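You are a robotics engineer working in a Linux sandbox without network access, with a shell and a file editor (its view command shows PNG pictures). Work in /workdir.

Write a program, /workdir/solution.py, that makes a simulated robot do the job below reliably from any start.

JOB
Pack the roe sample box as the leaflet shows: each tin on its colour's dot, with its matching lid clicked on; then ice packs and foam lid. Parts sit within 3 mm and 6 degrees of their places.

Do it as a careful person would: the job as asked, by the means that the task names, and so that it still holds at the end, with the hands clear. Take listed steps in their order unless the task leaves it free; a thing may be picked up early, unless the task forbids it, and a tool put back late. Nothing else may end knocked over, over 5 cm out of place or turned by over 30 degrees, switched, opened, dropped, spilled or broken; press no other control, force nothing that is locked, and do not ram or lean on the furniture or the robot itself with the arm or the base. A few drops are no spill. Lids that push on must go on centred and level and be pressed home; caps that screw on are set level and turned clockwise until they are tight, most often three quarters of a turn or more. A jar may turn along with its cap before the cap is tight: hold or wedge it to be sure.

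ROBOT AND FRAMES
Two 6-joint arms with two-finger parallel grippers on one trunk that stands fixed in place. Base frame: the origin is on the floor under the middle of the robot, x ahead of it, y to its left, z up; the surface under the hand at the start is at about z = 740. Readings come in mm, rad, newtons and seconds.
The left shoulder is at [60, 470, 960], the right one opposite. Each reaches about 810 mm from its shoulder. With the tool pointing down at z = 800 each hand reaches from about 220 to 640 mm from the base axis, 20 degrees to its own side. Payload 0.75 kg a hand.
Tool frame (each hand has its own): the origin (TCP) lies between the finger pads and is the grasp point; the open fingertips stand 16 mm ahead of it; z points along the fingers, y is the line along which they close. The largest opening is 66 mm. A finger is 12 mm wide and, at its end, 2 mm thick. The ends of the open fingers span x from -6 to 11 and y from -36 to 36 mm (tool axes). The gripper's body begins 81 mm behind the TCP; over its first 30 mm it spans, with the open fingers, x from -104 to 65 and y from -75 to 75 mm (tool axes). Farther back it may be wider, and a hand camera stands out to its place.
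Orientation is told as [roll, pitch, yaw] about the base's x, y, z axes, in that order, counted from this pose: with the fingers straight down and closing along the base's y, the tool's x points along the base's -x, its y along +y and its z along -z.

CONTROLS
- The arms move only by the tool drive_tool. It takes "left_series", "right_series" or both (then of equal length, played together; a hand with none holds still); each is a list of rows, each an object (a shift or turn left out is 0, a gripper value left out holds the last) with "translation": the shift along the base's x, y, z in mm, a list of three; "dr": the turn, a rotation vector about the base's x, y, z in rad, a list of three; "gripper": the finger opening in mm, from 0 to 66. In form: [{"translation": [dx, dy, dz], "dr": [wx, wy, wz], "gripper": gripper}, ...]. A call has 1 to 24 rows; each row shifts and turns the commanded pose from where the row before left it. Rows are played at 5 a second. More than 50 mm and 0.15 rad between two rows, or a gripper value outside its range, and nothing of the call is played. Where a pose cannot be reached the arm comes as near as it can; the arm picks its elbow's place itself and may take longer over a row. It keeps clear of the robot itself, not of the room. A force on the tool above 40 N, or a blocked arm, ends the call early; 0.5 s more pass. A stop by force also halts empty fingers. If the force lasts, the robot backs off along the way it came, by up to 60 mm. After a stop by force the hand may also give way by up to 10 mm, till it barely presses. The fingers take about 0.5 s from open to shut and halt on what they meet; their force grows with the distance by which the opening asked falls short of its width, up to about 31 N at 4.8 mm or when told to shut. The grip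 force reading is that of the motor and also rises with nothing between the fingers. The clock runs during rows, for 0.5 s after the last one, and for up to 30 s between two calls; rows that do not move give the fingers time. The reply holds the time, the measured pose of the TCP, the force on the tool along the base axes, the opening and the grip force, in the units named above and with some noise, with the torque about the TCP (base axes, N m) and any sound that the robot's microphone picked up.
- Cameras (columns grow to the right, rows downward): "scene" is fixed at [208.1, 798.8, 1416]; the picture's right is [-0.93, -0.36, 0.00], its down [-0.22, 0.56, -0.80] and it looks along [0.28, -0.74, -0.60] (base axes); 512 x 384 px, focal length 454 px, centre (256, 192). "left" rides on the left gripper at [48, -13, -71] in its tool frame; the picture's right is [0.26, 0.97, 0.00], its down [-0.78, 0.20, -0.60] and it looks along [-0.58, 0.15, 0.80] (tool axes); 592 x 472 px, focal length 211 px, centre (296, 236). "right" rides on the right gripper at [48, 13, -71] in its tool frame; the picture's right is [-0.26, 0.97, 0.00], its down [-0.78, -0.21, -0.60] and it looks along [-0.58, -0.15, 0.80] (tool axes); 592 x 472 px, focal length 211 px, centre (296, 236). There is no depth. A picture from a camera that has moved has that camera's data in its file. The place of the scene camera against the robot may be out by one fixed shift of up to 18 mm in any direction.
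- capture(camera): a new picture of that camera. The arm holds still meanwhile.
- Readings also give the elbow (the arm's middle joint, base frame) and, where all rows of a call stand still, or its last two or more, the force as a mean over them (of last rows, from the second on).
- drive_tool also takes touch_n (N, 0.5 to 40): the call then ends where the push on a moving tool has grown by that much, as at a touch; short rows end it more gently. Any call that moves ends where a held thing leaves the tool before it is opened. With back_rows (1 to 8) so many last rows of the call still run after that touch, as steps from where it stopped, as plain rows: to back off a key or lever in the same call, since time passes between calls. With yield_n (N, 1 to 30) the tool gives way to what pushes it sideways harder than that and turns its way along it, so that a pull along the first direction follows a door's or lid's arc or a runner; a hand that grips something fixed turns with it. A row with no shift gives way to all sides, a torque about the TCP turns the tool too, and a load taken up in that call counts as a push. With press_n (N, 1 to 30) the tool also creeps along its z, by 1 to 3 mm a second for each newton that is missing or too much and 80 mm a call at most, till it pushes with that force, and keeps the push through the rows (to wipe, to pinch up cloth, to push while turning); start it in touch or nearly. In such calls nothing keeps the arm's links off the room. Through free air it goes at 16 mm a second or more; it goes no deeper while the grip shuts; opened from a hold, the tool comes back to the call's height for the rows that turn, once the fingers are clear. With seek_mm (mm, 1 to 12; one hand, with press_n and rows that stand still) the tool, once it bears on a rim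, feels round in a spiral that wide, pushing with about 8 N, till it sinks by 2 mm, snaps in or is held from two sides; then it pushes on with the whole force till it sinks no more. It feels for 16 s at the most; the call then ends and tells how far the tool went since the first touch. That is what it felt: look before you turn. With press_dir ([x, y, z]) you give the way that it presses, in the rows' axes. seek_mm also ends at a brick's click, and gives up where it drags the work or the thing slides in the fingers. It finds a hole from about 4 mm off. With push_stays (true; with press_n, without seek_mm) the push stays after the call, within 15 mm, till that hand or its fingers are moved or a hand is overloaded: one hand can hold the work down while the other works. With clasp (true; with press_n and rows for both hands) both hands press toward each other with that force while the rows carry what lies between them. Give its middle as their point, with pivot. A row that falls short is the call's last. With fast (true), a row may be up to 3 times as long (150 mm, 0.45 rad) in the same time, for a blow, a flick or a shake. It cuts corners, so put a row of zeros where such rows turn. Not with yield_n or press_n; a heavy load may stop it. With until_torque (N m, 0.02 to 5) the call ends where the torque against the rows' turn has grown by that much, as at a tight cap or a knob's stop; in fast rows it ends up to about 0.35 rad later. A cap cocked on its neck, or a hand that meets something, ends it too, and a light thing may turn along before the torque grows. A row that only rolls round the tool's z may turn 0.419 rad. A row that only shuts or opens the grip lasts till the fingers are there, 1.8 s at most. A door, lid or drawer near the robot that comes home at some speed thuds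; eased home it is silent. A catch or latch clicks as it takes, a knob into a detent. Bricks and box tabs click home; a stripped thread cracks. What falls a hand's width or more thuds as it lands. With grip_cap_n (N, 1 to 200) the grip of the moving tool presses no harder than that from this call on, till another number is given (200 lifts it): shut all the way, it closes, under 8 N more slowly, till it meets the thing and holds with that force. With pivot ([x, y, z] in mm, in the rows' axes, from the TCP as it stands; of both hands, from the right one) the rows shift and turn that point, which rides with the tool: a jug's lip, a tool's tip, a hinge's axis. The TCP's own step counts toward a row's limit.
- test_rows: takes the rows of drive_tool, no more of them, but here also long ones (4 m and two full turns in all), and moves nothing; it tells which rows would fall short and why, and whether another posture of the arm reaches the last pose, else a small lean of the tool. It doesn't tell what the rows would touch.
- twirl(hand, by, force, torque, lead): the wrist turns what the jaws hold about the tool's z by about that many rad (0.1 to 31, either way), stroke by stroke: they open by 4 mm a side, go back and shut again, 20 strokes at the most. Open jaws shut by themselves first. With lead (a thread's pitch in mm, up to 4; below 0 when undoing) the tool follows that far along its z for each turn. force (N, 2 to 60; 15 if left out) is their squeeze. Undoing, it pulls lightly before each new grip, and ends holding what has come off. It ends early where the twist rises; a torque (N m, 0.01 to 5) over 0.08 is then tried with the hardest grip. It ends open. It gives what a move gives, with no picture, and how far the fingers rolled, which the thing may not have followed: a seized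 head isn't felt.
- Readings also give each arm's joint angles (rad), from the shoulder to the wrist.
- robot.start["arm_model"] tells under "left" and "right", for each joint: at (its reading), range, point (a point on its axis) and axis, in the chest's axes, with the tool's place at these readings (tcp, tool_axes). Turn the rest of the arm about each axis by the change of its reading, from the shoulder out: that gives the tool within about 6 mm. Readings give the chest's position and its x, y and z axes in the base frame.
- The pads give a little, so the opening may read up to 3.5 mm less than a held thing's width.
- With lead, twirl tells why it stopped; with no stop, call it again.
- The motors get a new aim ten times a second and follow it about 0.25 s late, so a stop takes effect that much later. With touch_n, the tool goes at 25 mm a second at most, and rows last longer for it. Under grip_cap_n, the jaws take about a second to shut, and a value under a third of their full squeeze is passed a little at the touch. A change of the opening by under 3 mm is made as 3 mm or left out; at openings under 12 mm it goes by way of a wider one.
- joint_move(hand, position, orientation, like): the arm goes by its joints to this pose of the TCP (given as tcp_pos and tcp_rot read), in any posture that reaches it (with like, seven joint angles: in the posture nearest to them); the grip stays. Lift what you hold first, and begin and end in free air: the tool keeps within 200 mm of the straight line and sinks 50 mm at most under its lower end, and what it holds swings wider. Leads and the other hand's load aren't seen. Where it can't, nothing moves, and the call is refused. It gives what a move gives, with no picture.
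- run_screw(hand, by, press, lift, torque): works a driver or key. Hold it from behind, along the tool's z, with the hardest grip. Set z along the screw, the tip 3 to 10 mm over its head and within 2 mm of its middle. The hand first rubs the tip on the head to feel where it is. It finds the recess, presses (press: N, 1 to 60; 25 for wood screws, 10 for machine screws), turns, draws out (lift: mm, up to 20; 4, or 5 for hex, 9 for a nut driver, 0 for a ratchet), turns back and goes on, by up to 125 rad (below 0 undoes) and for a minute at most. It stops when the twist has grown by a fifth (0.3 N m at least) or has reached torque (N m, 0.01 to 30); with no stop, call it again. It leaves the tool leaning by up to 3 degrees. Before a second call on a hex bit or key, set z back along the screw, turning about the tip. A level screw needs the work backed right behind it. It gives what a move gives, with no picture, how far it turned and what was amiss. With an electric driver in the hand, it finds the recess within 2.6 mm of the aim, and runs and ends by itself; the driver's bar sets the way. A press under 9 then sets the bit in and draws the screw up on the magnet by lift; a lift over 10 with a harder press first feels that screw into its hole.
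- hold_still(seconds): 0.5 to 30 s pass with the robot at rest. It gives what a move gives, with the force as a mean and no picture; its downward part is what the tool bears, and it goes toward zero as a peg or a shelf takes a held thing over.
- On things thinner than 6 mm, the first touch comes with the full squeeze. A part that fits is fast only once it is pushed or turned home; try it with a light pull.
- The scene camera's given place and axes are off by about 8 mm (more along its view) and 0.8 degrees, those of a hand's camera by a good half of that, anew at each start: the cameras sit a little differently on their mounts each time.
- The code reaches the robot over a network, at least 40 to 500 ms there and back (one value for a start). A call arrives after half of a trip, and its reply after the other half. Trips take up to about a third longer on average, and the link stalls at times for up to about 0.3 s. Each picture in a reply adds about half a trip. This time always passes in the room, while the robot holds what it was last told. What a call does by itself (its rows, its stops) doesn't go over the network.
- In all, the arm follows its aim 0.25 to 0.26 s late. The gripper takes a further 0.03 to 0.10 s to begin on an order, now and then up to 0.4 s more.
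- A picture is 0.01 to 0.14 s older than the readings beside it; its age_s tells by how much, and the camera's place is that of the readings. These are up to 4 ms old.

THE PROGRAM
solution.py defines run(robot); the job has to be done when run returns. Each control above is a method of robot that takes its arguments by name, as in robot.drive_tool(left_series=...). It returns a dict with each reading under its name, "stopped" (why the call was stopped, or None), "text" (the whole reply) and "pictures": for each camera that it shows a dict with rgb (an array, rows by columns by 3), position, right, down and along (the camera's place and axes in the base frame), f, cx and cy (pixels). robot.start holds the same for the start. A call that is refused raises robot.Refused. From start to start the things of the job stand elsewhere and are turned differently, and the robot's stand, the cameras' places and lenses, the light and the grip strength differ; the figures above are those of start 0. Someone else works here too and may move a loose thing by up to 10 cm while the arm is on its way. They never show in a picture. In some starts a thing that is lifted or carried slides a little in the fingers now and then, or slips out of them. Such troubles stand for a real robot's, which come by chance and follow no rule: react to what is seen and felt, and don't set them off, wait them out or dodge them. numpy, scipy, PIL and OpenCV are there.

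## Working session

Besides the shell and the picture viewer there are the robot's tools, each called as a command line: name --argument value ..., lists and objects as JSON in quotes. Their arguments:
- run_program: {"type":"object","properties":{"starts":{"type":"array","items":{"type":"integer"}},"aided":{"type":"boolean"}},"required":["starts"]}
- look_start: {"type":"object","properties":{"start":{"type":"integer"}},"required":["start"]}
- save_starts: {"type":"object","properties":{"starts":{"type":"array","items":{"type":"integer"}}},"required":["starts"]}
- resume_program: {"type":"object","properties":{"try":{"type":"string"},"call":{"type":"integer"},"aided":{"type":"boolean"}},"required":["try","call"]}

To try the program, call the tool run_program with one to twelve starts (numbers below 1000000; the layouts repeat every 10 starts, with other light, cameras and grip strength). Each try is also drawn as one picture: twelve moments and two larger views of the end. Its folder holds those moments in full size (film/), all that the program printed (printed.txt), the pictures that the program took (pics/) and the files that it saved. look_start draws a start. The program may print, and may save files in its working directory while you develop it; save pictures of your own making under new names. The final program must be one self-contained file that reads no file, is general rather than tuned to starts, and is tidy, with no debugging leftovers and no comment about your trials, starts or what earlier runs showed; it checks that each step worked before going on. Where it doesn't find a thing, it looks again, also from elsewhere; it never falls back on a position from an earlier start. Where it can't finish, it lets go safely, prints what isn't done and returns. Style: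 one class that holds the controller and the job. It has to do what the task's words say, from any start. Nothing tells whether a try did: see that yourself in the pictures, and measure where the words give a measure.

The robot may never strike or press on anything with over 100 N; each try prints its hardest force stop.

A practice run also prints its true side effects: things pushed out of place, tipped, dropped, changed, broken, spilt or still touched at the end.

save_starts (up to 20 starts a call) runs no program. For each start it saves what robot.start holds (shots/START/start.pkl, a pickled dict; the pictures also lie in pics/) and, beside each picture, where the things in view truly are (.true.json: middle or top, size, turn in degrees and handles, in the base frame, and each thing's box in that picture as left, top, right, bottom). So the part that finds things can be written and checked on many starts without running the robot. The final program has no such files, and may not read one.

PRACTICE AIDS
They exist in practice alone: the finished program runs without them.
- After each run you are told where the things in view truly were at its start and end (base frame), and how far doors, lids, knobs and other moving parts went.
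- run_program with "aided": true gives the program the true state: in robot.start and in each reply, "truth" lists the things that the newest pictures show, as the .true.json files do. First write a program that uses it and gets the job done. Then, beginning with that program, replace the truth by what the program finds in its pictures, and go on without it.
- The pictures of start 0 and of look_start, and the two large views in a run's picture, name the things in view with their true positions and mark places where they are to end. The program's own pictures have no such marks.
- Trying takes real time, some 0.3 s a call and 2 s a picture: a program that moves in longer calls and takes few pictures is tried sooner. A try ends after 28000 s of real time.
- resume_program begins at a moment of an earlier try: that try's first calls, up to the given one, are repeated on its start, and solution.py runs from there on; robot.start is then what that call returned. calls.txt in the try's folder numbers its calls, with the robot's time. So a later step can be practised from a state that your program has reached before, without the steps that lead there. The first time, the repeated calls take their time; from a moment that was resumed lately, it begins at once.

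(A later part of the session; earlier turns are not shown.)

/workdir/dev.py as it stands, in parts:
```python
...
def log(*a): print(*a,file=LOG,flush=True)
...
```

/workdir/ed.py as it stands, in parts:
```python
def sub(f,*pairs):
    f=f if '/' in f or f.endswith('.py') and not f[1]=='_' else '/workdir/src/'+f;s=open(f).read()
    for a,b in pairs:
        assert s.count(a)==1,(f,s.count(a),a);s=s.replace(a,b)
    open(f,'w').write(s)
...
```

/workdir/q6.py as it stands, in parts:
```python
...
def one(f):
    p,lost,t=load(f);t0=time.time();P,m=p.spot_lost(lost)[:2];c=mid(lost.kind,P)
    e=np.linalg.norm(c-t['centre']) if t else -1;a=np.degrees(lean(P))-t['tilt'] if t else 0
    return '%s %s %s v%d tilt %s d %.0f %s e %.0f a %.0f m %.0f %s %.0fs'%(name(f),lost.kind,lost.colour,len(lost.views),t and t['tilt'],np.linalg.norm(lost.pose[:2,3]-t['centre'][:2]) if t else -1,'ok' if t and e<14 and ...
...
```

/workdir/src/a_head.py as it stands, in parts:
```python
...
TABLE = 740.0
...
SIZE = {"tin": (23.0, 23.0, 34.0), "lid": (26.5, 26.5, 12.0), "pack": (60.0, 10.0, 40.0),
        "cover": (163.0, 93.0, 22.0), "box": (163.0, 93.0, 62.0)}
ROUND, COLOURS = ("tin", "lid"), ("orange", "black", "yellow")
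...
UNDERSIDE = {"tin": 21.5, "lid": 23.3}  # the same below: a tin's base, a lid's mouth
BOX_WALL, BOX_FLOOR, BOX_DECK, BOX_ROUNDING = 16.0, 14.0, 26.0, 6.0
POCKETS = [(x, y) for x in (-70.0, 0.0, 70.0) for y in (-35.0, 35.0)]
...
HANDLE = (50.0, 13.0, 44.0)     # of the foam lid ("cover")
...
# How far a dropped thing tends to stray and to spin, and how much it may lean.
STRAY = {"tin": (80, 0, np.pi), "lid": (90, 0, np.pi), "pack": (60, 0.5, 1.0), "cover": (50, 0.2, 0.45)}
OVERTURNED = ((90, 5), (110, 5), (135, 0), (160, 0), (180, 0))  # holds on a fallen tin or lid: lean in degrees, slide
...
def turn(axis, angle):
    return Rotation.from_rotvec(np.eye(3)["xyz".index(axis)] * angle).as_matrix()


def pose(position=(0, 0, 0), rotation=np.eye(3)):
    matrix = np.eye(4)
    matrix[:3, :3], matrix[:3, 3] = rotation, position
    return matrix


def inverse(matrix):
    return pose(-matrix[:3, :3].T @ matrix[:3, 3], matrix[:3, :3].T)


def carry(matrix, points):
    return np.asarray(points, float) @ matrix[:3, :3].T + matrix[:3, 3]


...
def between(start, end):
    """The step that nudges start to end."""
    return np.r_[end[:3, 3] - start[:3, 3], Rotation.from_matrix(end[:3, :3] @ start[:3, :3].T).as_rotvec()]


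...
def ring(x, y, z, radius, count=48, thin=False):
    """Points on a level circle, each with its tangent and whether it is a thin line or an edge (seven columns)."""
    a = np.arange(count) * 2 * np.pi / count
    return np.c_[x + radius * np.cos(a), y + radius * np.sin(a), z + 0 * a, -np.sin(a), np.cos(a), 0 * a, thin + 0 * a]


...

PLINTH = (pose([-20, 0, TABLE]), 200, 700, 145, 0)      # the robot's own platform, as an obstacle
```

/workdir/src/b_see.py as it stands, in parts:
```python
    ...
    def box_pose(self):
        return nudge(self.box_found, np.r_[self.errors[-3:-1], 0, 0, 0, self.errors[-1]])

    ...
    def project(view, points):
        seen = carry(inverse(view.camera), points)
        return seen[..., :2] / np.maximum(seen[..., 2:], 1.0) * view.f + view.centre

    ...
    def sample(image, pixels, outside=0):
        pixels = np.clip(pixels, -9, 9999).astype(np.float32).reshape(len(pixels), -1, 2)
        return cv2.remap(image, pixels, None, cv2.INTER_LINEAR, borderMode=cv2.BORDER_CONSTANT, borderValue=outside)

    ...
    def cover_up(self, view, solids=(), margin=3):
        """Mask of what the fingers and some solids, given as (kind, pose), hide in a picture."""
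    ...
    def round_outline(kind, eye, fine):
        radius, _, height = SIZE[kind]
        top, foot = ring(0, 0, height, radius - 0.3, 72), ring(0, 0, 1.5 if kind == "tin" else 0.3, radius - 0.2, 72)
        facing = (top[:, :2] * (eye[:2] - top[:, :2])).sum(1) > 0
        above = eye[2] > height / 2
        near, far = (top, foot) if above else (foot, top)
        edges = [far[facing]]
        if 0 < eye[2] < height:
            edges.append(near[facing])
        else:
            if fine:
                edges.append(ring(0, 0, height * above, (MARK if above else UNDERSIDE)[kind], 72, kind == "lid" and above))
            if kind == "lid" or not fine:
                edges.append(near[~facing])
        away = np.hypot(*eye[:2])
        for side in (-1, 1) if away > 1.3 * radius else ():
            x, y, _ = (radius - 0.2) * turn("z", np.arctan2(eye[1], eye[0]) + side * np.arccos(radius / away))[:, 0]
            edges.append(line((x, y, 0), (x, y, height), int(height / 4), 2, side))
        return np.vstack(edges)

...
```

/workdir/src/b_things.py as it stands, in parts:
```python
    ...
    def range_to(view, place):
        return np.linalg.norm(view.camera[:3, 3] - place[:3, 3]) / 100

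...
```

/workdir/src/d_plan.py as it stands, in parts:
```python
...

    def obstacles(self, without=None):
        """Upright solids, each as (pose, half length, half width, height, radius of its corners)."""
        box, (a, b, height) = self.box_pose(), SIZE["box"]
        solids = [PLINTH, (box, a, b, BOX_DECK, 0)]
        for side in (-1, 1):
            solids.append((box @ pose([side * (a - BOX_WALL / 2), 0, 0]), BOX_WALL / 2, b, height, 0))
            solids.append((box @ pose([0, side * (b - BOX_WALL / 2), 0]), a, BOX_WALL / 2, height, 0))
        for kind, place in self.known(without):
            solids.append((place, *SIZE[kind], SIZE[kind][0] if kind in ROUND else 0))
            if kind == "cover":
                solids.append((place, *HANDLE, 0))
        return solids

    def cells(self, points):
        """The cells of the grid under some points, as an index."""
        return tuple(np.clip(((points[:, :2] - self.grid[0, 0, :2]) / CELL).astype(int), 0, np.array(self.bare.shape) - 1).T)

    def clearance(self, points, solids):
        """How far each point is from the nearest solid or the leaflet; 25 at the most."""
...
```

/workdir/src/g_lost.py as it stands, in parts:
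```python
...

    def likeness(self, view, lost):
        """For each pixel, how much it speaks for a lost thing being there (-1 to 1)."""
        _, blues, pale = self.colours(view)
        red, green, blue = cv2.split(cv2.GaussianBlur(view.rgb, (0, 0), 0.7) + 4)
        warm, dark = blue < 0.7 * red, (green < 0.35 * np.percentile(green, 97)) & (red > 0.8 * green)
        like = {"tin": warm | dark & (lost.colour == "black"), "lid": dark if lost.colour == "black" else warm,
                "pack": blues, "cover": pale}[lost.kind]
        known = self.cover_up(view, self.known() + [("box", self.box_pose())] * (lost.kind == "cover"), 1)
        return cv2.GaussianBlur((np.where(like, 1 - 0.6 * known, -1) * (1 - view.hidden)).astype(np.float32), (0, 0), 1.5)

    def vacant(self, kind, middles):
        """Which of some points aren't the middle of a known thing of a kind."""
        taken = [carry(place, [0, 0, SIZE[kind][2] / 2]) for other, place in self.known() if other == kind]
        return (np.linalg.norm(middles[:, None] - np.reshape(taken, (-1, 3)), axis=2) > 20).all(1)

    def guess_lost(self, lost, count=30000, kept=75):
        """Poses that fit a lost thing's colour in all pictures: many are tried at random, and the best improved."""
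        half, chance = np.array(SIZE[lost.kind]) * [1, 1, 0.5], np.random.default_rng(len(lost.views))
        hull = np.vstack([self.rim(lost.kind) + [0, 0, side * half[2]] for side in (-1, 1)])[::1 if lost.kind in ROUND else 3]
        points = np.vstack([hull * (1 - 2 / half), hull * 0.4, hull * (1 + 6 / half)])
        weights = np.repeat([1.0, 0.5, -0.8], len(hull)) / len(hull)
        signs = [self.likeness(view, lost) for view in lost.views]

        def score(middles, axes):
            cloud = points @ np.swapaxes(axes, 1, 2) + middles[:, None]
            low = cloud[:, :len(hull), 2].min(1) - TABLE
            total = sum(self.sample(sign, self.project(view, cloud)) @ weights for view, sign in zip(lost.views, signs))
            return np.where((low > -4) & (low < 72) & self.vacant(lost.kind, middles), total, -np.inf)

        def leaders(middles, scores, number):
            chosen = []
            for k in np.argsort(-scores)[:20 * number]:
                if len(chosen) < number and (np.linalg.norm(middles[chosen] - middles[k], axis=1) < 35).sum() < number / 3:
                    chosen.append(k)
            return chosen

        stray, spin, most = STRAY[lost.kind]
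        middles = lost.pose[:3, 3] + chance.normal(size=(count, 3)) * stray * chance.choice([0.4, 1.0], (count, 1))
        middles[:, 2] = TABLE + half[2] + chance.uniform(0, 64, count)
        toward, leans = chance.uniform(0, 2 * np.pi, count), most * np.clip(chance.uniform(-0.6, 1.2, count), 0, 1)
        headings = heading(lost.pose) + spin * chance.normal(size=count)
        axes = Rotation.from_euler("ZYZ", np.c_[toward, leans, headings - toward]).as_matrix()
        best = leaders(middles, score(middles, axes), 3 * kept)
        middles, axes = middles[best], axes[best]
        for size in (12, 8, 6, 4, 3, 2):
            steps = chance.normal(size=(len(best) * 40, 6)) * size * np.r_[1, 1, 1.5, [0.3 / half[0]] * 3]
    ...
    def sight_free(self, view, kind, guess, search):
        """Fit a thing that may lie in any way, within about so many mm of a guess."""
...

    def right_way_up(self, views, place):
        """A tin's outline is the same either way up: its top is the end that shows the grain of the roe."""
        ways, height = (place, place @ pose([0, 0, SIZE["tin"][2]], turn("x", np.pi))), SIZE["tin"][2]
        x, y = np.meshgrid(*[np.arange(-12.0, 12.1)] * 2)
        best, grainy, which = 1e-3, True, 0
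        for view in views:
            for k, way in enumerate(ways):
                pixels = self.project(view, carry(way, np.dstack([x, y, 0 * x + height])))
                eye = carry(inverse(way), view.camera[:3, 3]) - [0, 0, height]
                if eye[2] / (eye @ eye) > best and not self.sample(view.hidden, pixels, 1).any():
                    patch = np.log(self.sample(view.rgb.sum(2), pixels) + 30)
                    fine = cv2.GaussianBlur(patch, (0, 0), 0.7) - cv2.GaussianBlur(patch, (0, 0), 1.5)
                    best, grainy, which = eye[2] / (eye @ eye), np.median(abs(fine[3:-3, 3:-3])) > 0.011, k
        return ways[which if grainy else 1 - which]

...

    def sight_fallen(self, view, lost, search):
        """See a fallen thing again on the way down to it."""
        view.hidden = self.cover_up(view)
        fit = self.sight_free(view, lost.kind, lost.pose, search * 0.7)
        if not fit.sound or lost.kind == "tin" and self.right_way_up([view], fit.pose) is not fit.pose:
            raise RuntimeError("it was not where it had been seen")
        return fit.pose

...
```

```bash
cd /workdir && cat > /tmp/e.py <<'E'
from ed import *
sub('a_head.py',('BOX_WALL, BOX_FLOOR','LABEL = (3.0, 21.8)             # heights of the edges of a tin\'s label\nBOX_WALL, BOX_FLOOR'),
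('"tin": (80, 0, np.pi), "lid": (90, 0, np.pi), "pack": (60, 0.5, 1.0), "cover": (50, 0.2, 0.45)','"tin": (120, 0, np.pi), "lid": (120, 0, np.pi), "pack": (90, 0.5, 1.0), "cover": (70, 0.25, 0.45)'))
sub('b_see.py',('''        away = np.hypot(*eye[:2])
''','''        away = np.hypot(*eye[:2])
        if kind == "tin" and abs(eye[2] - height / 2) < 0.45 * away:
            edges += [ring(0, 0, level, radius, 72)[top[:, :2] @ eye[:2] > 0.4 * radius * away] for level in LABEL]
'''))
between('d_plan.py','    def obstacles(','    def cells(','''    def solids(self, things):
        """The plinth, the box and some things as upright solids: (pose, half length, half width, height, corner radius)."""
        box, (a, b, height) = self.box_pose(), SIZE["box"]
        solids = [PLINTH, (box, a, b, BOX_DECK, 0)]
        for side in (-1, 1):
            solids.append((box @ pose([side * (a - BOX_WALL / 2), 0, 0]), BOX_WALL / 2, b, height, 0))
            solids.append((box @ pose([0, side * (b - BOX_WALL / 2), 0]), a, BOX_WALL / 2, height, 0))
        for kind, place in things:
            solids.append((place, *SIZE[kind], SIZE[kind][0] if kind in ROUND else 0))
            if kind == "cover":
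                solids.append((place, *HANDLE, 0))
        return solids

    def obstacles(self, without=None):
        return self.solids(self.known(without))

''')
between('g_lost.py','    def likeness(','    def guess_lost(','''    def likeness(self, view, lost):
        """For each pixel, how much it speaks for a lost thing being there (-1 to 1). A tin's metal may look like anything."""
        table, blues, pale = view.masks
        red, green, blue = cv2.split(cv2.GaussianBlur(view.rgb, (0, 0), 0.7) + 4)
        warm, dark = blue < 0.7 * red, (green < 0.4 * np.percentile(green, 97)) & (red > 0.8 * green)
        metal = warm | (green > 245) | ~table & ~blues & (view.boxed == 0)
        like = {"tin": metal | dark & (lost.colour == "black"), "lid": dark if lost.colour == "black" else warm,
                "pack": blues, "cover": pale}[lost.kind]
        known = self.cover_up(view, self.known() + [("box", self.box_pose())] * (lost.kind == "cover"), 1)
        return cv2.GaussianBlur((np.where(like, 1 - 0.6 * known, -1) * (1 - view.hidden)).astype(np.float32), (0, 0), 1.5)

    def possible(self, kind, middles, axes):
        """In which of some poses a thing can lie: over the table, not too high, and not where one of its kind is known."""
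        half = np.array(SIZE[kind]) * [1, 1, 0.5]
        sideways = np.hypot(*(axes[:, 2, :2] * half[:2]).T) if kind in ROUND else abs(axes[:, 2, :2]) @ half[:2]
        low = middles[:, 2] - sideways - abs(axes[:, 2, 2]) * half[2] - TABLE
        gaps = self.clearance(middles, self.solids([thing for thing in self.known() if thing[0] == kind]))
        return (low > -10) & (low < 72) & (gaps > 1) & self.table[self.cells(middles)]

''')
sub('g_lost.py',('''            low = cloud[:, :len(hull), 2].min(1) - TABLE
''',''),('(low > -4) & (low < 72) & self.vacant(lost.kind, middles)','self.possible(lost.kind, middles, axes)'),('count=30000','count=50000'),('chance.choice([0.4, 1.0]','chance.choice([0.25, 0.5, 1.0]'))
between('g_lost.py','    def right_way_up(','    def sight_fallen(','''    def upside_down(self, views, place):
        """Whether a tin lies the other way up than in a pose, as told by the grain of its roe; None if no end shows."""
        x, y = np.meshgrid(*[np.arange(-12.0, 12.1)] * 2)
        best, wrong = 1.3e-3, None
        for view in views:
            for top, way in ((True, place), (False, place @ FLIP)):
                pixels = self.project(view, carry(way, np.dstack([x, y, 0 * x + SIZE["tin"][2]])))
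                eye = carry(inverse(way), view.camera[:3, 3]) - [0, 0, SIZE["tin"][2]]
                if eye[2] / (eye @ eye) > best and not self.sample(view.hidden, pixels, 1).any():
                    patch = np.log(self.sample(view.rgb.sum(2), pixels) + 30)
                    fine = cv2.GaussianBlur(patch, (0, 0), 0.7) - cv2.GaussianBlur(patch, (0, 0), 1.5)
                    best, wrong = eye[2] / (eye @ eye), (np.median(abs(fine[3:-3, 3:-3])) > 0.011) != top
        return wrong

    def settle(self, lost, place):
        """Fit a guess to the nearest pictures that show it. Gives by how many more edges fit than don't, and the pose."""
        middle = pose([0, 0, SIZE[lost.kind][2] / 2])
        views = [view for view in lost.views if lost.kind == "cover"
                 or not self.sample(view.hidden, self.project(view, (place @ middle)[None, :3, 3]), 1).any()]
        views, merits = sorted(views, key=lambda view: self.range_to(view, place))[:4], [0]
        for view, search in [(view, 8) for view in views[:3]] + [(view, 2.5) for view in views[::-1]]:
            fit = self.sight_free(view, lost.kind, place, search)
            place = fit.pose if fit.sound else place
            merits.append(fit.count * (2 - 1 / max(fit.share, 0.3)))
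        possible = self.possible(lost.kind, (place @ middle)[None, :3, 3], place[None, :3, :3])[0]
        return sum(merits[-len(views):]) if possible else 0, place

    def spot_lost(self, lost):
        """The likeliest pose of a lost thing, and its merit."""
        merit, place = max((self.settle(lost, guess) for guess in self.guess_lost(lost)), key=lambda one: one[0])
        if lost.kind == "tin":
            self.dbg = 'flip %.0f %s' % (self.settle(lost, place @ FLIP)[0], self.upside_down(lost.views, place))
            merit, place = max((self.settle(lost, way) for way in (place, place @ FLIP)), key=lambda one: one[0])
            place = place @ FLIP if self.upside_down(lost.views, place) else place
        return place, merit

''')
sub('g_lost.py',('self.right_way_up([view], fit.pose) is not fit.pose:\n','self.upside_down([view], fit.pose):\n'))
sub('a_head.py',('PLINTH = (','FLIP = pose([0, 0, SIZE["tin"][2]], turn("x", np.pi))   # turns a tin over where it is\nPLINTH = ('))
E
PYTHONPATH=/workdir python3 /tmp/e.py; export OMP_NUM_THREADS=1; time python3 q6.py 023 | cut -c6- | head -70
```

```text
multiprocessing.pool.RemoteTraceback: 
"""
Traceback (most recent call last):
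  File "/workdir/q6.py", line 18, in one
    p,lost,t=load(f);t0=time.time();P,m=p.spot_lost(lost)[:2];c=mid(lost.kind,P)
                                        ~~~~~~~~~~~^^^^^^
  File "<string>", line 1555, in spot_lost
  File "<string>", line 1507, in guess_lost
  File "<string>", line 1491, in score
  File "<string>", line 1491, in <genexpr>
  File "<string>", line 291, in sample
cv2.error: OpenCV(4.12.0) /io/opencv/modules/imgproc/src/imgwarp.cpp:1713: error: (-215:Assertion failed) dst.cols < SHRT_MAX && dst.rows < SHRT_MAX && src.cols < SHRT_MAX && src.rows < SHRT_MAX in function 'remap'

"""

The above exception was the direct cause of the following exception:

Traceback (most recent call last):
  File "/workdir/q6.py", line 23, in <module>
    for s in Pool(2).imap(one,files(sys.argv[1:])): print(s[4:],flush=True)
             ~~~~~~~~~~~~^^^^^^^^^^^^^^^^^^^^^^^^^
cv2.error: OpenCV(4.12.0) /io/opencv/modules/imgproc/src/imgwarp.cpp:1713: error: (-215:Assertion failed) dst.cols < SHRT_MAX && dst.rows < SHRT_MAX && src.cols < SHRT_MAX && src.rows < SHRT_MAX in function 'remap'


real	0m1.069s
user	0m0.912s
sys	0m0.771s
```

```bash
cd /workdir && ls && wc -l src/*.py && cat build.py && cat src/g_lost.py
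```

```text
base.py
build.py
cl.py
dev.py
e1.py
e2.py
e3.py
e4.py
ed.py
f1.py
f2.py
f3.py
f4.py
f5.py
f6.py
f7.py
f8.py
f9.py
g1.py
g2.py
g3.py
g4.py
g5.py
geo.py
keep
log.txt
mont.py
o2.py
off.py
pics
ps.py
q1.py
q2.py
q3.py
q4.py
q5.py
q6.py
q7.py
q8.py
rec.py
runs
s1.py
s2.py
shots
sl.py
slip.py
sm.py
solution.py
src
start0
sv.py
t1.py
t2.py
t3.py
t4.py
t5.py
t6.py
t7.py
t8.py
t9.py
truth.py
u1.py
u2.py
u3.py
u4.py
u5.py
u6.py
u7.py
u8.py
v
w1.py
w2.py
w3.py
x1.py
x2.py
x3.py
x4.py
x5.py
x6.py
x7.py
  138 src/a_head.py
   20 src/a_init.py
  405 src/b_see.py
  200 src/b_things.py
  159 src/c_move.py
  197 src/d_plan.py
   74 src/e_survey.py
  264 src/f_job.py
  152 src/g_lost.py
   54 src/h_work.py
 1663 total
import sys,glob
def source(dev=True):
    s=''.join(open(f).read() for f in sorted(glob.glob('/workdir/src/*.py')));k="spread, good.mean(), good.sum(), shown.mean()\n";assert s.count(k)==1
    return s.replace(k,k+"            result.pixels, result.good, result.edges, result.res = pixels, good, edges[shown], np.where(strong, offsets - slopes @ change, np.nan)\n") if dev else s
if __name__=='__main__':
    open('/workdir/solution.py','w').write(source(len(sys.argv)>1)+''.join('\n\n'+open(f).read() for f in sys.argv[1:]))

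    # ------------------------------------------------------------------ what was dropped

    def likeness(self, view, lost):
        """For each pixel, how much it speaks for a lost thing being there (-1 to 1). A tin's metal may look like anything."""
        table, blues, pale = view.masks
        red, green, blue = cv2.split(cv2.GaussianBlur(view.rgb, (0, 0), 0.7) + 4)
        warm, dark = blue < 0.7 * red, (green < 0.4 * np.percentile(green, 97)) & (red > 0.8 * green)
        metal = warm | (green > 245) | ~table & ~blues & (view.boxed == 0)
        like = {"tin": metal | dark & (lost.colour == "black"), "lid": dark if lost.colour == "black" else warm,
                "pack": blues, "cover": pale}[lost.kind]
        known = self.cover_up(view, self.known() + [("box", self.box_pose())] * (lost.kind == "cover"), 1)
        return cv2.GaussianBlur((np.where(like, 1 - 0.6 * known, -1) * (1 - view.hidden)).astype(np.float32), (0, 0), 1.5)

    def possible(self, kind, middles, axes):
        """In which of some poses a thing can lie: over the table, not too high, and not where one of its kind is known."""
        half = np.array(SIZE[kind]) * [1, 1, 0.5]
        sideways = np.hypot(*(axes[:, 2, :2] * half[:2]).T) if kind in ROUND else abs(axes[:, 2, :2]) @ half[:2]
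        low = middles[:, 2] - sideways - abs(axes[:, 2, 2]) * half[2] - TABLE
        gaps = self.clearance(middles, self.solids([thing for thing in self.known() if thing[0] == kind]))
        return (low > -10) & (low < 72) & (gaps > 1) & self.table[self.cells(middles)]

    def guess_lost(self, lost, count=50000, kept=75):
        """Poses that fit a lost thing's colour in all pictures: many are tried at random, and the best improved."""
        half, chance = np.array(SIZE[lost.kind]) * [1, 1, 0.5], np.random.default_rng(len(lost.views))
        hull = np.vstack([self.rim(lost.kind) + [0, 0, side * half[2]] for side in (-1, 1)])[::1 if lost.kind in ROUND else 3]
        points = np.vstack([hull * (1 - 2 / half), hull * 0.4, hull * (1 + 6 / half)])
        weights = np.repeat([1.0, 0.5, -0.8], len(hull)) / len(hull)
        signs = [self.likeness(view, lost) for view in lost.views]

        def score(middles, axes):
            cloud = points @ np.swapaxes(axes, 1, 2) + middles[:, None]
            total = sum(self.sample(sign, self.project(view, cloud)) @ weights for view, sign in zip(lost.views, signs))
            return np.where(self.possible(lost.kind, middles, axes), total, -np.inf)

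        def leaders(middles, scores, number):
            chosen = []
            for k in np.argsort(-scores)[:20 * number]:
                if len(chosen) < number and (np.linalg.norm(middles[chosen] - middles[k], axis=1) < 35).sum() < number / 3:
                    chosen.append(k)
            return chosen

        stray, spin, most = STRAY[lost.kind]
        middles = lost.pose[:3, 3] + chance.normal(size=(count, 3)) * stray * chance.choice([0.25, 0.5, 1.0], (count, 1))
        middles[:, 2] = TABLE + half[2] + chance.uniform(0, 64, count)
        toward, leans = chance.uniform(0, 2 * np.pi, count), most * np.clip(chance.uniform(-0.6, 1.2, count), 0, 1)
        headings = heading(lost.pose) + spin * chance.normal(size=count)
        axes = Rotation.from_euler("ZYZ", np.c_[toward, leans, headings - toward]).as_matrix()
        best = leaders(middles, score(middles, axes), 3 * kept)
        middles, axes = middles[best], axes[best]
        for size in (12, 8, 6, 4, 3, 2):
            steps = chance.normal(size=(len(best) * 40, 6)) * size * np.r_[1, 1, 1.5, [0.3 / half[0]] * 3]
            steps[::40] = 0
            tried = (np.repeat(middles, 40, 0) + steps[:, :3], Rotation.from_rotvec(steps[:, 3:]).as_matrix() @ np.repeat(axes, 40, 0))
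            scores = score(*tried).reshape(-1, 40)
            middles, axes = (part[40 * np.arange(len(best)) + scores.argmax(1)] for part in tried)
        return [pose(middles[k], axes[k]) @ pose([0, 0, -half[2]]) for k in leaders(middles, scores.max(1), kept)]

    def sight_free(self, view, kind, guess, search):
        """Fit a thing that may lie in any way, within about so many mm of a guess."""
        prior = np.diag(np.square(search * np.r_[1, 1, 1, [1 / SIZE[kind][0]] * 3]))
        span = np.clip(search / self.range_to(view, guess) * view.f / 100, 3, 16)
        fit = max((self.fit(view, kind, guess, prior, reaches, hidden=view.hidden)
                   for reaches in ((round(span), round(span * 0.6) + 1, 2, 1.5), (2, 1.5))), key=lambda one: one.count)
        fit.sound = fit.share > 0.45 and fit.shown > 0.3
        return fit

    def upside_down(self, views, place):
        """Whether a tin lies the other way up than in a pose, as told by the grain of its roe; None if no end shows."""
        x, y = np.meshgrid(*[np.arange(-12.0, 12.1)] * 2)
        best, wrong = 1.3e-3, None
        for view in views:
            for top, way in ((True, place), (False, place @ FLIP)):
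                pixels = self.project(view, carry(way, np.dstack([x, y, 0 * x + SIZE["tin"][2]])))
                eye = carry(inverse(way), view.camera[:3, 3]) - [0, 0, SIZE["tin"][2]]
                if eye[2] / (eye @ eye) > best and not self.sample(view.hidden, pixels, 1).any():
                    patch = np.log(self.sample(view.rgb.sum(2), pixels) + 30)
                    fine = cv2.GaussianBlur(patch, (0, 0), 0.7) - cv2.GaussianBlur(patch, (0, 0), 1.5)
                    best, wrong = eye[2] / (eye @ eye), (np.median(abs(fine[3:-3, 3:-3])) > 0.011) != top
        return wrong

    def settle(self, lost, place):
        """Fit a guess to the nearest pictures that show it. Gives by how many more edges fit than don't, and the pose."""
        middle = pose([0, 0, SIZE[lost.kind][2] / 2])
        views = [view for view in lost.views if lost.kind == "cover"
                 or not self.sample(view.hidden, self.project(view, (place @ middle)[None, :3, 3]), 1).any()]
        views, merits = sorted(views, key=lambda view: self.range_to(view, place))[:4], [0]
        for view, search in [(view, 8) for view in views[:3]] + [(view, 2.5) for view in views[::-1]]:
            fit = self.sight_free(view, lost.kind, place, search)
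            place = fit.pose if fit.sound else place
            merits.append(fit.count * (2 - 1 / max(fit.share, 0.3)))
        possible = self.possible(lost.kind, (place @ middle)[None, :3, 3], place[None, :3, :3])[0]
        return sum(merits[-len(views):]) if possible else 0, place

    def spot_lost(self, lost):
        """The likeliest pose of a lost thing, and its merit."""
        merit, place = max((self.settle(lost, guess) for guess in self.guess_lost(lost)), key=lambda one: one[0])
        if lost.kind == "tin":
            self.dbg = 'flip %.0f %s' % (self.settle(lost, place @ FLIP)[0], self.upside_down(lost.views, place))
            merit, place = max((self.settle(lost, way) for way in (place, place @ FLIP)), key=lambda one: one[0])
            place = place @ FLIP if self.upside_down(lost.views, place) else place
        return place, merit

    def sight_fallen(self, view, lost, search):
        """See a fallen thing again on the way down to it."""
        view.hidden = self.cover_up(view)
        fit = self.sight_free(view, lost.kind, lost.pose, search * 0.7)
        if not fit.sound or lost.kind == "tin" and self.upside_down([view], fit.pose):
            raise RuntimeError("it was not where it had been seen")
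        return fit.pose

    def lose(self, thing, place):
        """Take note that a thing has left the hand near a pose, and lift the hand clear."""
        self.held, self.lost = None, Record(kind=thing.kind, colour=thing.colour, origin=thing.origin, pose=place, views=[])
        tool = self.tool(thing.hand)
        self.glide(thing.hand, raised(tool, max(TABLE + 180 - tool[2, 3], 0)), rest=1)

    def retrieve(self):
        """Find the lost thing and take it again; one that stands on the table is only listed. If unsure, look again."""
        lost = self.lost
        lost.views += self.look_round(lost.pose[:3, 3], 340 if lost.kind == "cover" else 250)
        lost.pose, merit = self.spot_lost(lost)
        if merit < (120 if len(lost.views) < 5 else 40):
            self.lost = lost if 0 < len(lost.views) < 10 else None
            raise RuntimeError("it was not found where it fell")
        views, lost.views = lost.views, []
        if lean(lost.pose) < 0.1 and lost.pose[2, 3] < TABLE + 6:
            self.stand(lost, lost.pose)
            for view in views:
                self.take_stock(view)
        else:
            grasps = (self.choose_grasp(lost.kind, lost.pose, self.obstacles(), self.seating(lost.colour), opening)
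                      for opening in (GRASP[lost.kind][2], GRASP[lost.kind][1] + 8))
            grasp = next((grasp for grasp in grasps if grasp.cost < np.inf), None)
            if grasp is None:
                raise LookupError("it fell where it can't be taken")
            self.approach(grasp, lost, self.sight_fallen)
            self.take(grasp.hand, lost, grasp.hold, grasp.opening)
        self.lost = None

    def turn_over(self):
        """Lean an overturned thing as near to upright as the hand can, close above a free spot, and let it topple."""
        held, hold = self.held, pointing([0, 0, 45], 0, 1.25)
        points, room = self.free_spots(held.kind)
        if not len(points):
            raise LookupError("there is no room to turn it over")
        places = np.vstack([self.alike(held.kind, pose(point)) for point in points[np.argsort(-room)[:300]]])
        costs = self.rate(held.hand, places, hold[None], WIDE, self.obstacles())[:, 0] + np.repeat(200 / np.sort(room)[::-1][:300], 24)
        if np.isinf(costs.min()):
            raise LookupError("there is no room to turn it over")
        self.travel(held.hand, places[costs.argmin()] @ hold)
        self.lose(held, self.let_go(WIDE))
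```

```bash
cd /workdir && cat src/a_head.py src/a_init.py src/h_work.py
```

```text
"""Pack the roe sample box: tins, their lids, the ice packs, the foam lid.

Lengths are in mm, angles in rad. A pose is a 4 x 4 matrix. A thing's own frame
stands in the middle of its underside, with x along its length.
"""
from collections import Counter
from contextlib import suppress
from types import SimpleNamespace as Record

import cv2
import numpy as np
from scipy.spatial.transform import Rotation

HANDS = ("left", "right")
UPPER_ARM, FOREARM, HAND_LENGTH = np.array([60.0, 0.0, 300.0]), 300.0, 199.7
TOOL_DOWN = np.diag([-1.0, 1.0, -1.0, 1.0])
FLANGE = np.array([[0.0, 0.0, 1.0], [0.0, 1.0, 0.0], [-1.0, 0.0, 0.0]])
TIP = 16.0                      # the fingertips stand this far ahead of the TCP
WIDE = 66.0                     # largest opening
SLACK = np.array([2.0, 11.0, 6.5, 1.5, 3.0, 2.0]) * 1e-3    # by which friction keeps each joint behind its aim
STIFFNESS = np.array([43.0, 265.0, 227.0, 11.0, 37.0, 10.0])  # of the joints, N m per rad
JOINT_LOW, JOINT_HIGH = np.array([[-2.0, -1.0, 0.5, -1.9, 0.22, -2.7], [2.0, 1.18, 2.85, 1.9, 2.05, 2.7]])

# The table's level defines the height in the world frame; the arms are calibrated to it.
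TABLE = 740.0
# Half length, half width and height.
SIZE = {"tin": (23.0, 23.0, 34.0), "lid": (26.5, 26.5, 12.0), "pack": (60.0, 10.0, 40.0),
        "cover": (163.0, 93.0, 22.0), "box": (163.0, 93.0, 62.0)}
ROUND, COLOURS = ("tin", "lid"), ("orange", "black", "yellow")
NAMES = {"tin": "tin", "lid": "tin lid", "pack": "ice pack", "cover": "foam lid"}
MARK = {"tin": 21.5, "lid": 21.15}  # radius of the sharpest ring on top: a tin's mouth, a lid's print
UNDERSIDE = {"tin": 21.5, "lid": 23.3}  # the same below: a tin's base, a lid's mouth
LABEL = (3.0, 21.8)             # heights of the edges of a tin's label
BOX_WALL, BOX_FLOOR, BOX_DECK, BOX_ROUNDING = 16.0, 14.0, 26.0, 6.0
POCKETS = [(x, y) for x in (-70.0, 0.0, 70.0) for y in (-35.0, 35.0)]
POCKET_RADIUS, DOT_RADIUS = 23.7, 15.7
SLOTS, SLOT_SIZE = (-122.0, 122.0), (10.8, 60.8)
HANDLE = (50.0, 13.0, 44.0)     # of the foam lid ("cover")
PLUG = 7.0                      # of the foam lid, below its plate
# Height of the fingertips on a thing, its width there, and the opening to take it with.
GRASP = {"tin": (22.0, 46.0, WIDE), "lid": (5.0, 53.0, WIDE), "pack": (31.0, 20.0, 44.0), "cover": (30.0, 25.0, 56.0)}
SQUEEZE = {"tin": 200, "lid": 200, "pack": 200, "cover": 9}   # limit of the grip in N; foam squashes
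# Where a fingertip bears on a thing to draw it along its -x, so that it neither swerves nor tips.
DRAW = {"tin": (20.0, 0.0, 34.0), "lid": (0.0, 0.0, 12.0), "pack": (-48.0, 0.0, 40.0), "cover": (-120.0, 0.0, 22.0)}
# Height of a thing's seat in the box, how deep it sinks into it, and by how much the fingers open there.
SEAT = {"tin": (14.0, 12.0, 10.0), "lid": (38.0, 10.7, 7.0), "pack": (14.0, 12.0, 5.0), "cover": (62.0 - PLUG, PLUG, 30.0)}
# How far a dropped thing tends to stray and to spin, and how much it may lean.
STRAY = {"tin": (120, 0, np.pi), "lid": (120, 0, np.pi), "pack": (90, 0.5, 1.0), "cover": (70, 0.25, 0.45)}
OVERTURNED = ((90, 5), (110, 5), (135, 0), (160, 0), (180, 0))  # holds on a fallen tin or lid: lean in degrees, slide
RETRY_SHIFTS = [(0, 0), (-1.5, 0), (1.5, 0)]   # of the aim at a seat; along the camera's view, where sight is least sure
CLEAR = TABLE + 92.0            # what is moved about stays above this level
RELAY_COST = 12.0               # of setting a thing down for a new grip, against the costs of poses
PATIENCE = 24                   # goes at taking, placing or checking, for one step
LEAFLET_SLOPE, LEAFLET_HEIGHT = 2.5, 260.0

# Grid of the views from above.
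CELL, GRID_X, GRID_Y = 2.5, (170.0, 900.0), (-900.0, 700.0)


def turn(axis, angle):
    return Rotation.from_rotvec(np.eye(3)["xyz".index(axis)] * angle).as_matrix()


def pose(position=(0, 0, 0), rotation=np.eye(3)):
    matrix = np.eye(4)
    matrix[:3, :3], matrix[:3, 3] = rotation, position
    return matrix


def inverse(matrix):
    return pose(-matrix[:3, :3].T @ matrix[:3, 3], matrix[:3, :3].T)


def carry(matrix, points):
    return np.asarray(points, float) @ matrix[:3, :3].T + matrix[:3, 3]


def nudge(matrix, step):
    """The pose shifted by step[:3] and turned about its own origin by step[3:] (world axes)."""
    return pose(matrix[:3, 3] + step[:3], Rotation.from_rotvec(step[3:]).as_matrix() @ matrix[:3, :3])


def between(start, end):
    """The step that nudges start to end."""
    return np.r_[end[:3, 3] - start[:3, 3], Rotation.from_matrix(end[:3, :3] @ start[:3, :3].T).as_rotvec()]


def heading(matrix):
    return np.arctan2(matrix[1, 0], matrix[0, 0])


def lean(matrix):
    return np.arccos(np.clip(matrix[2, 2], -1, 1))


def distance(one, other):
    return np.linalg.norm(one[:2, 3] - other[:2, 3])


def upright(matrix, height):
    return pose([*matrix[:2, 3], height], turn("z", heading(matrix)))


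def raised(matrix, height):
    return pose([0, 0, height]) @ matrix


def pointing(tip, bearing, tilt, side=0.0):
    """The tool with its fingertips at a point, leaning from straight down toward a bearing."""
    axes = turn("z", bearing) @ turn("x", side) @ turn("y", -tilt) @ TOOL_DOWN[:3, :3]
    return pose(np.asarray(tip, float) - TIP * axes[:, 2], axes)


def wrap(angle, period=2 * np.pi):
    return (angle + period / 2) % period - period / 2


def ring(x, y, z, radius, count=48, thin=False):
    """Points on a level circle, each with its tangent and whether it is a thin line or an edge (seven columns)."""
    a = np.arange(count) * 2 * np.pi / count
    return np.c_[x + radius * np.cos(a), y + radius * np.sin(a), z + 0 * a, -np.sin(a), np.cos(a), 0 * a, thin + 0 * a]


def line(start, end, count, inset=0.0, way=1):
    """Points on a straight edge, in the same form."""
    start, end = np.array(start, float), np.array(end, float)
    length = np.linalg.norm(end - start)
    along = np.linspace(inset, length - inset, count)[:, None] / length
    return np.c_[start + along * (end - start), np.tile([*(way * (end - start) / length), 0], (count, 1))]


def corners(a, b, z):
    return np.array([[a, b, z], [-a, b, z], [-a, -b, z], [a, -b, z]], float)



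FLIP = pose([0, 0, SIZE["tin"][2]], turn("x", np.pi))   # turns a tin over where it is
PLINTH = (pose([-20, 0, TABLE]), 200, 700, 145, 0)      # the robot's own platform, as an obstacle

class Packer:
    """The controller and the job."""

    def __init__(self, robot):
        self.robot, start = robot, robot.start
        self.shoulder = {hand: np.add(start["chest position"], start["arm_model"][hand]["point"][1]) for hand in HANDS}
        self.read, self.opening, self.snaps = {}, {}, 0
        self.keep_readings(start)
        self.given_mount = {hand: inverse(self.read[hand]) @ self.camera_pose(start["pictures"][hand]) for hand in HANDS}
        self.mount = dict(self.given_mount)
        self.balance = {hand: np.ones(3, np.float32) for hand in HANDS}
        self.slack = {hand: np.zeros(6) for hand in HANDS}
        x, y = np.meshgrid(np.arange(*GRID_X, CELL), np.arange(*GRID_Y, CELL), indexing="ij")
        self.grid = np.dstack([x, y, 0 * x])
        self.bare, self.pale, self.leaflet = np.zeros(x.shape, bool), np.zeros(x.shape, bool), 0 * x
        self.things, self.steps, self.held, self.lost = [], [], None, None
        self.parked = set()
        self.start_calibration()


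    # ------------------------------------------------------------------ the job

    def go_on(self, go):
        """Do what comes next. A RuntimeError tells of a mishap after which it is worth going on."""
        if not self.steps:
            self.survey((0.0, 1.0, -1.0)[go % 3])
        elif self.slipped():
            self.lose(self.held, self.carrying())
        elif self.lost:
            self.retrieve()
        elif self.held:
            self.put_in()
        elif unchecked := [step for step in self.due() if step.found is not None]:
            self.secure(unchecked[0])
        else:
            self.pick()

    def pack(self):
        """Go through the steps. A LookupError tells that the job can't be finished."""
        goes, mishap = Counter(), "no way to its seat was found"
        while not self.steps or self.due():
            stage = sum(not step.done for step in self.steps)
            if goes[stage] >= (PATIENCE if self.steps else 3):
                raise LookupError(mishap)
            try:
                self.go_on(goes[stage])
            except RuntimeError as trouble:
                mishap = trouble
            goes[stage] += 1

    def wind_up(self):
        """Set down whatever is still held, and take the hands clear."""
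        for _ in range(4):
            with suppress(RuntimeError, LookupError, self.robot.Refused):
                if self.slipped():
                    self.held = None
                if self.held:
                    self.set_down()
                for hand in sorted(set(HANDS) - self.parked):
                    self.park(hand)

    def work(self):
        """The whole job; where it can't be finished, leave things safe and tell what is left."""
        try:
            self.pack()
        except (LookupError, self.robot.Refused) as trouble:
            left = [f"{step.colour or ''} {NAMES[step.kind]}".strip() for step in self.steps if not step.done]
            print(f"Not packed: {', '.join(left) or 'everything'} ({trouble})")
        self.wind_up()


def run(robot):
    Packer(robot).work()
```

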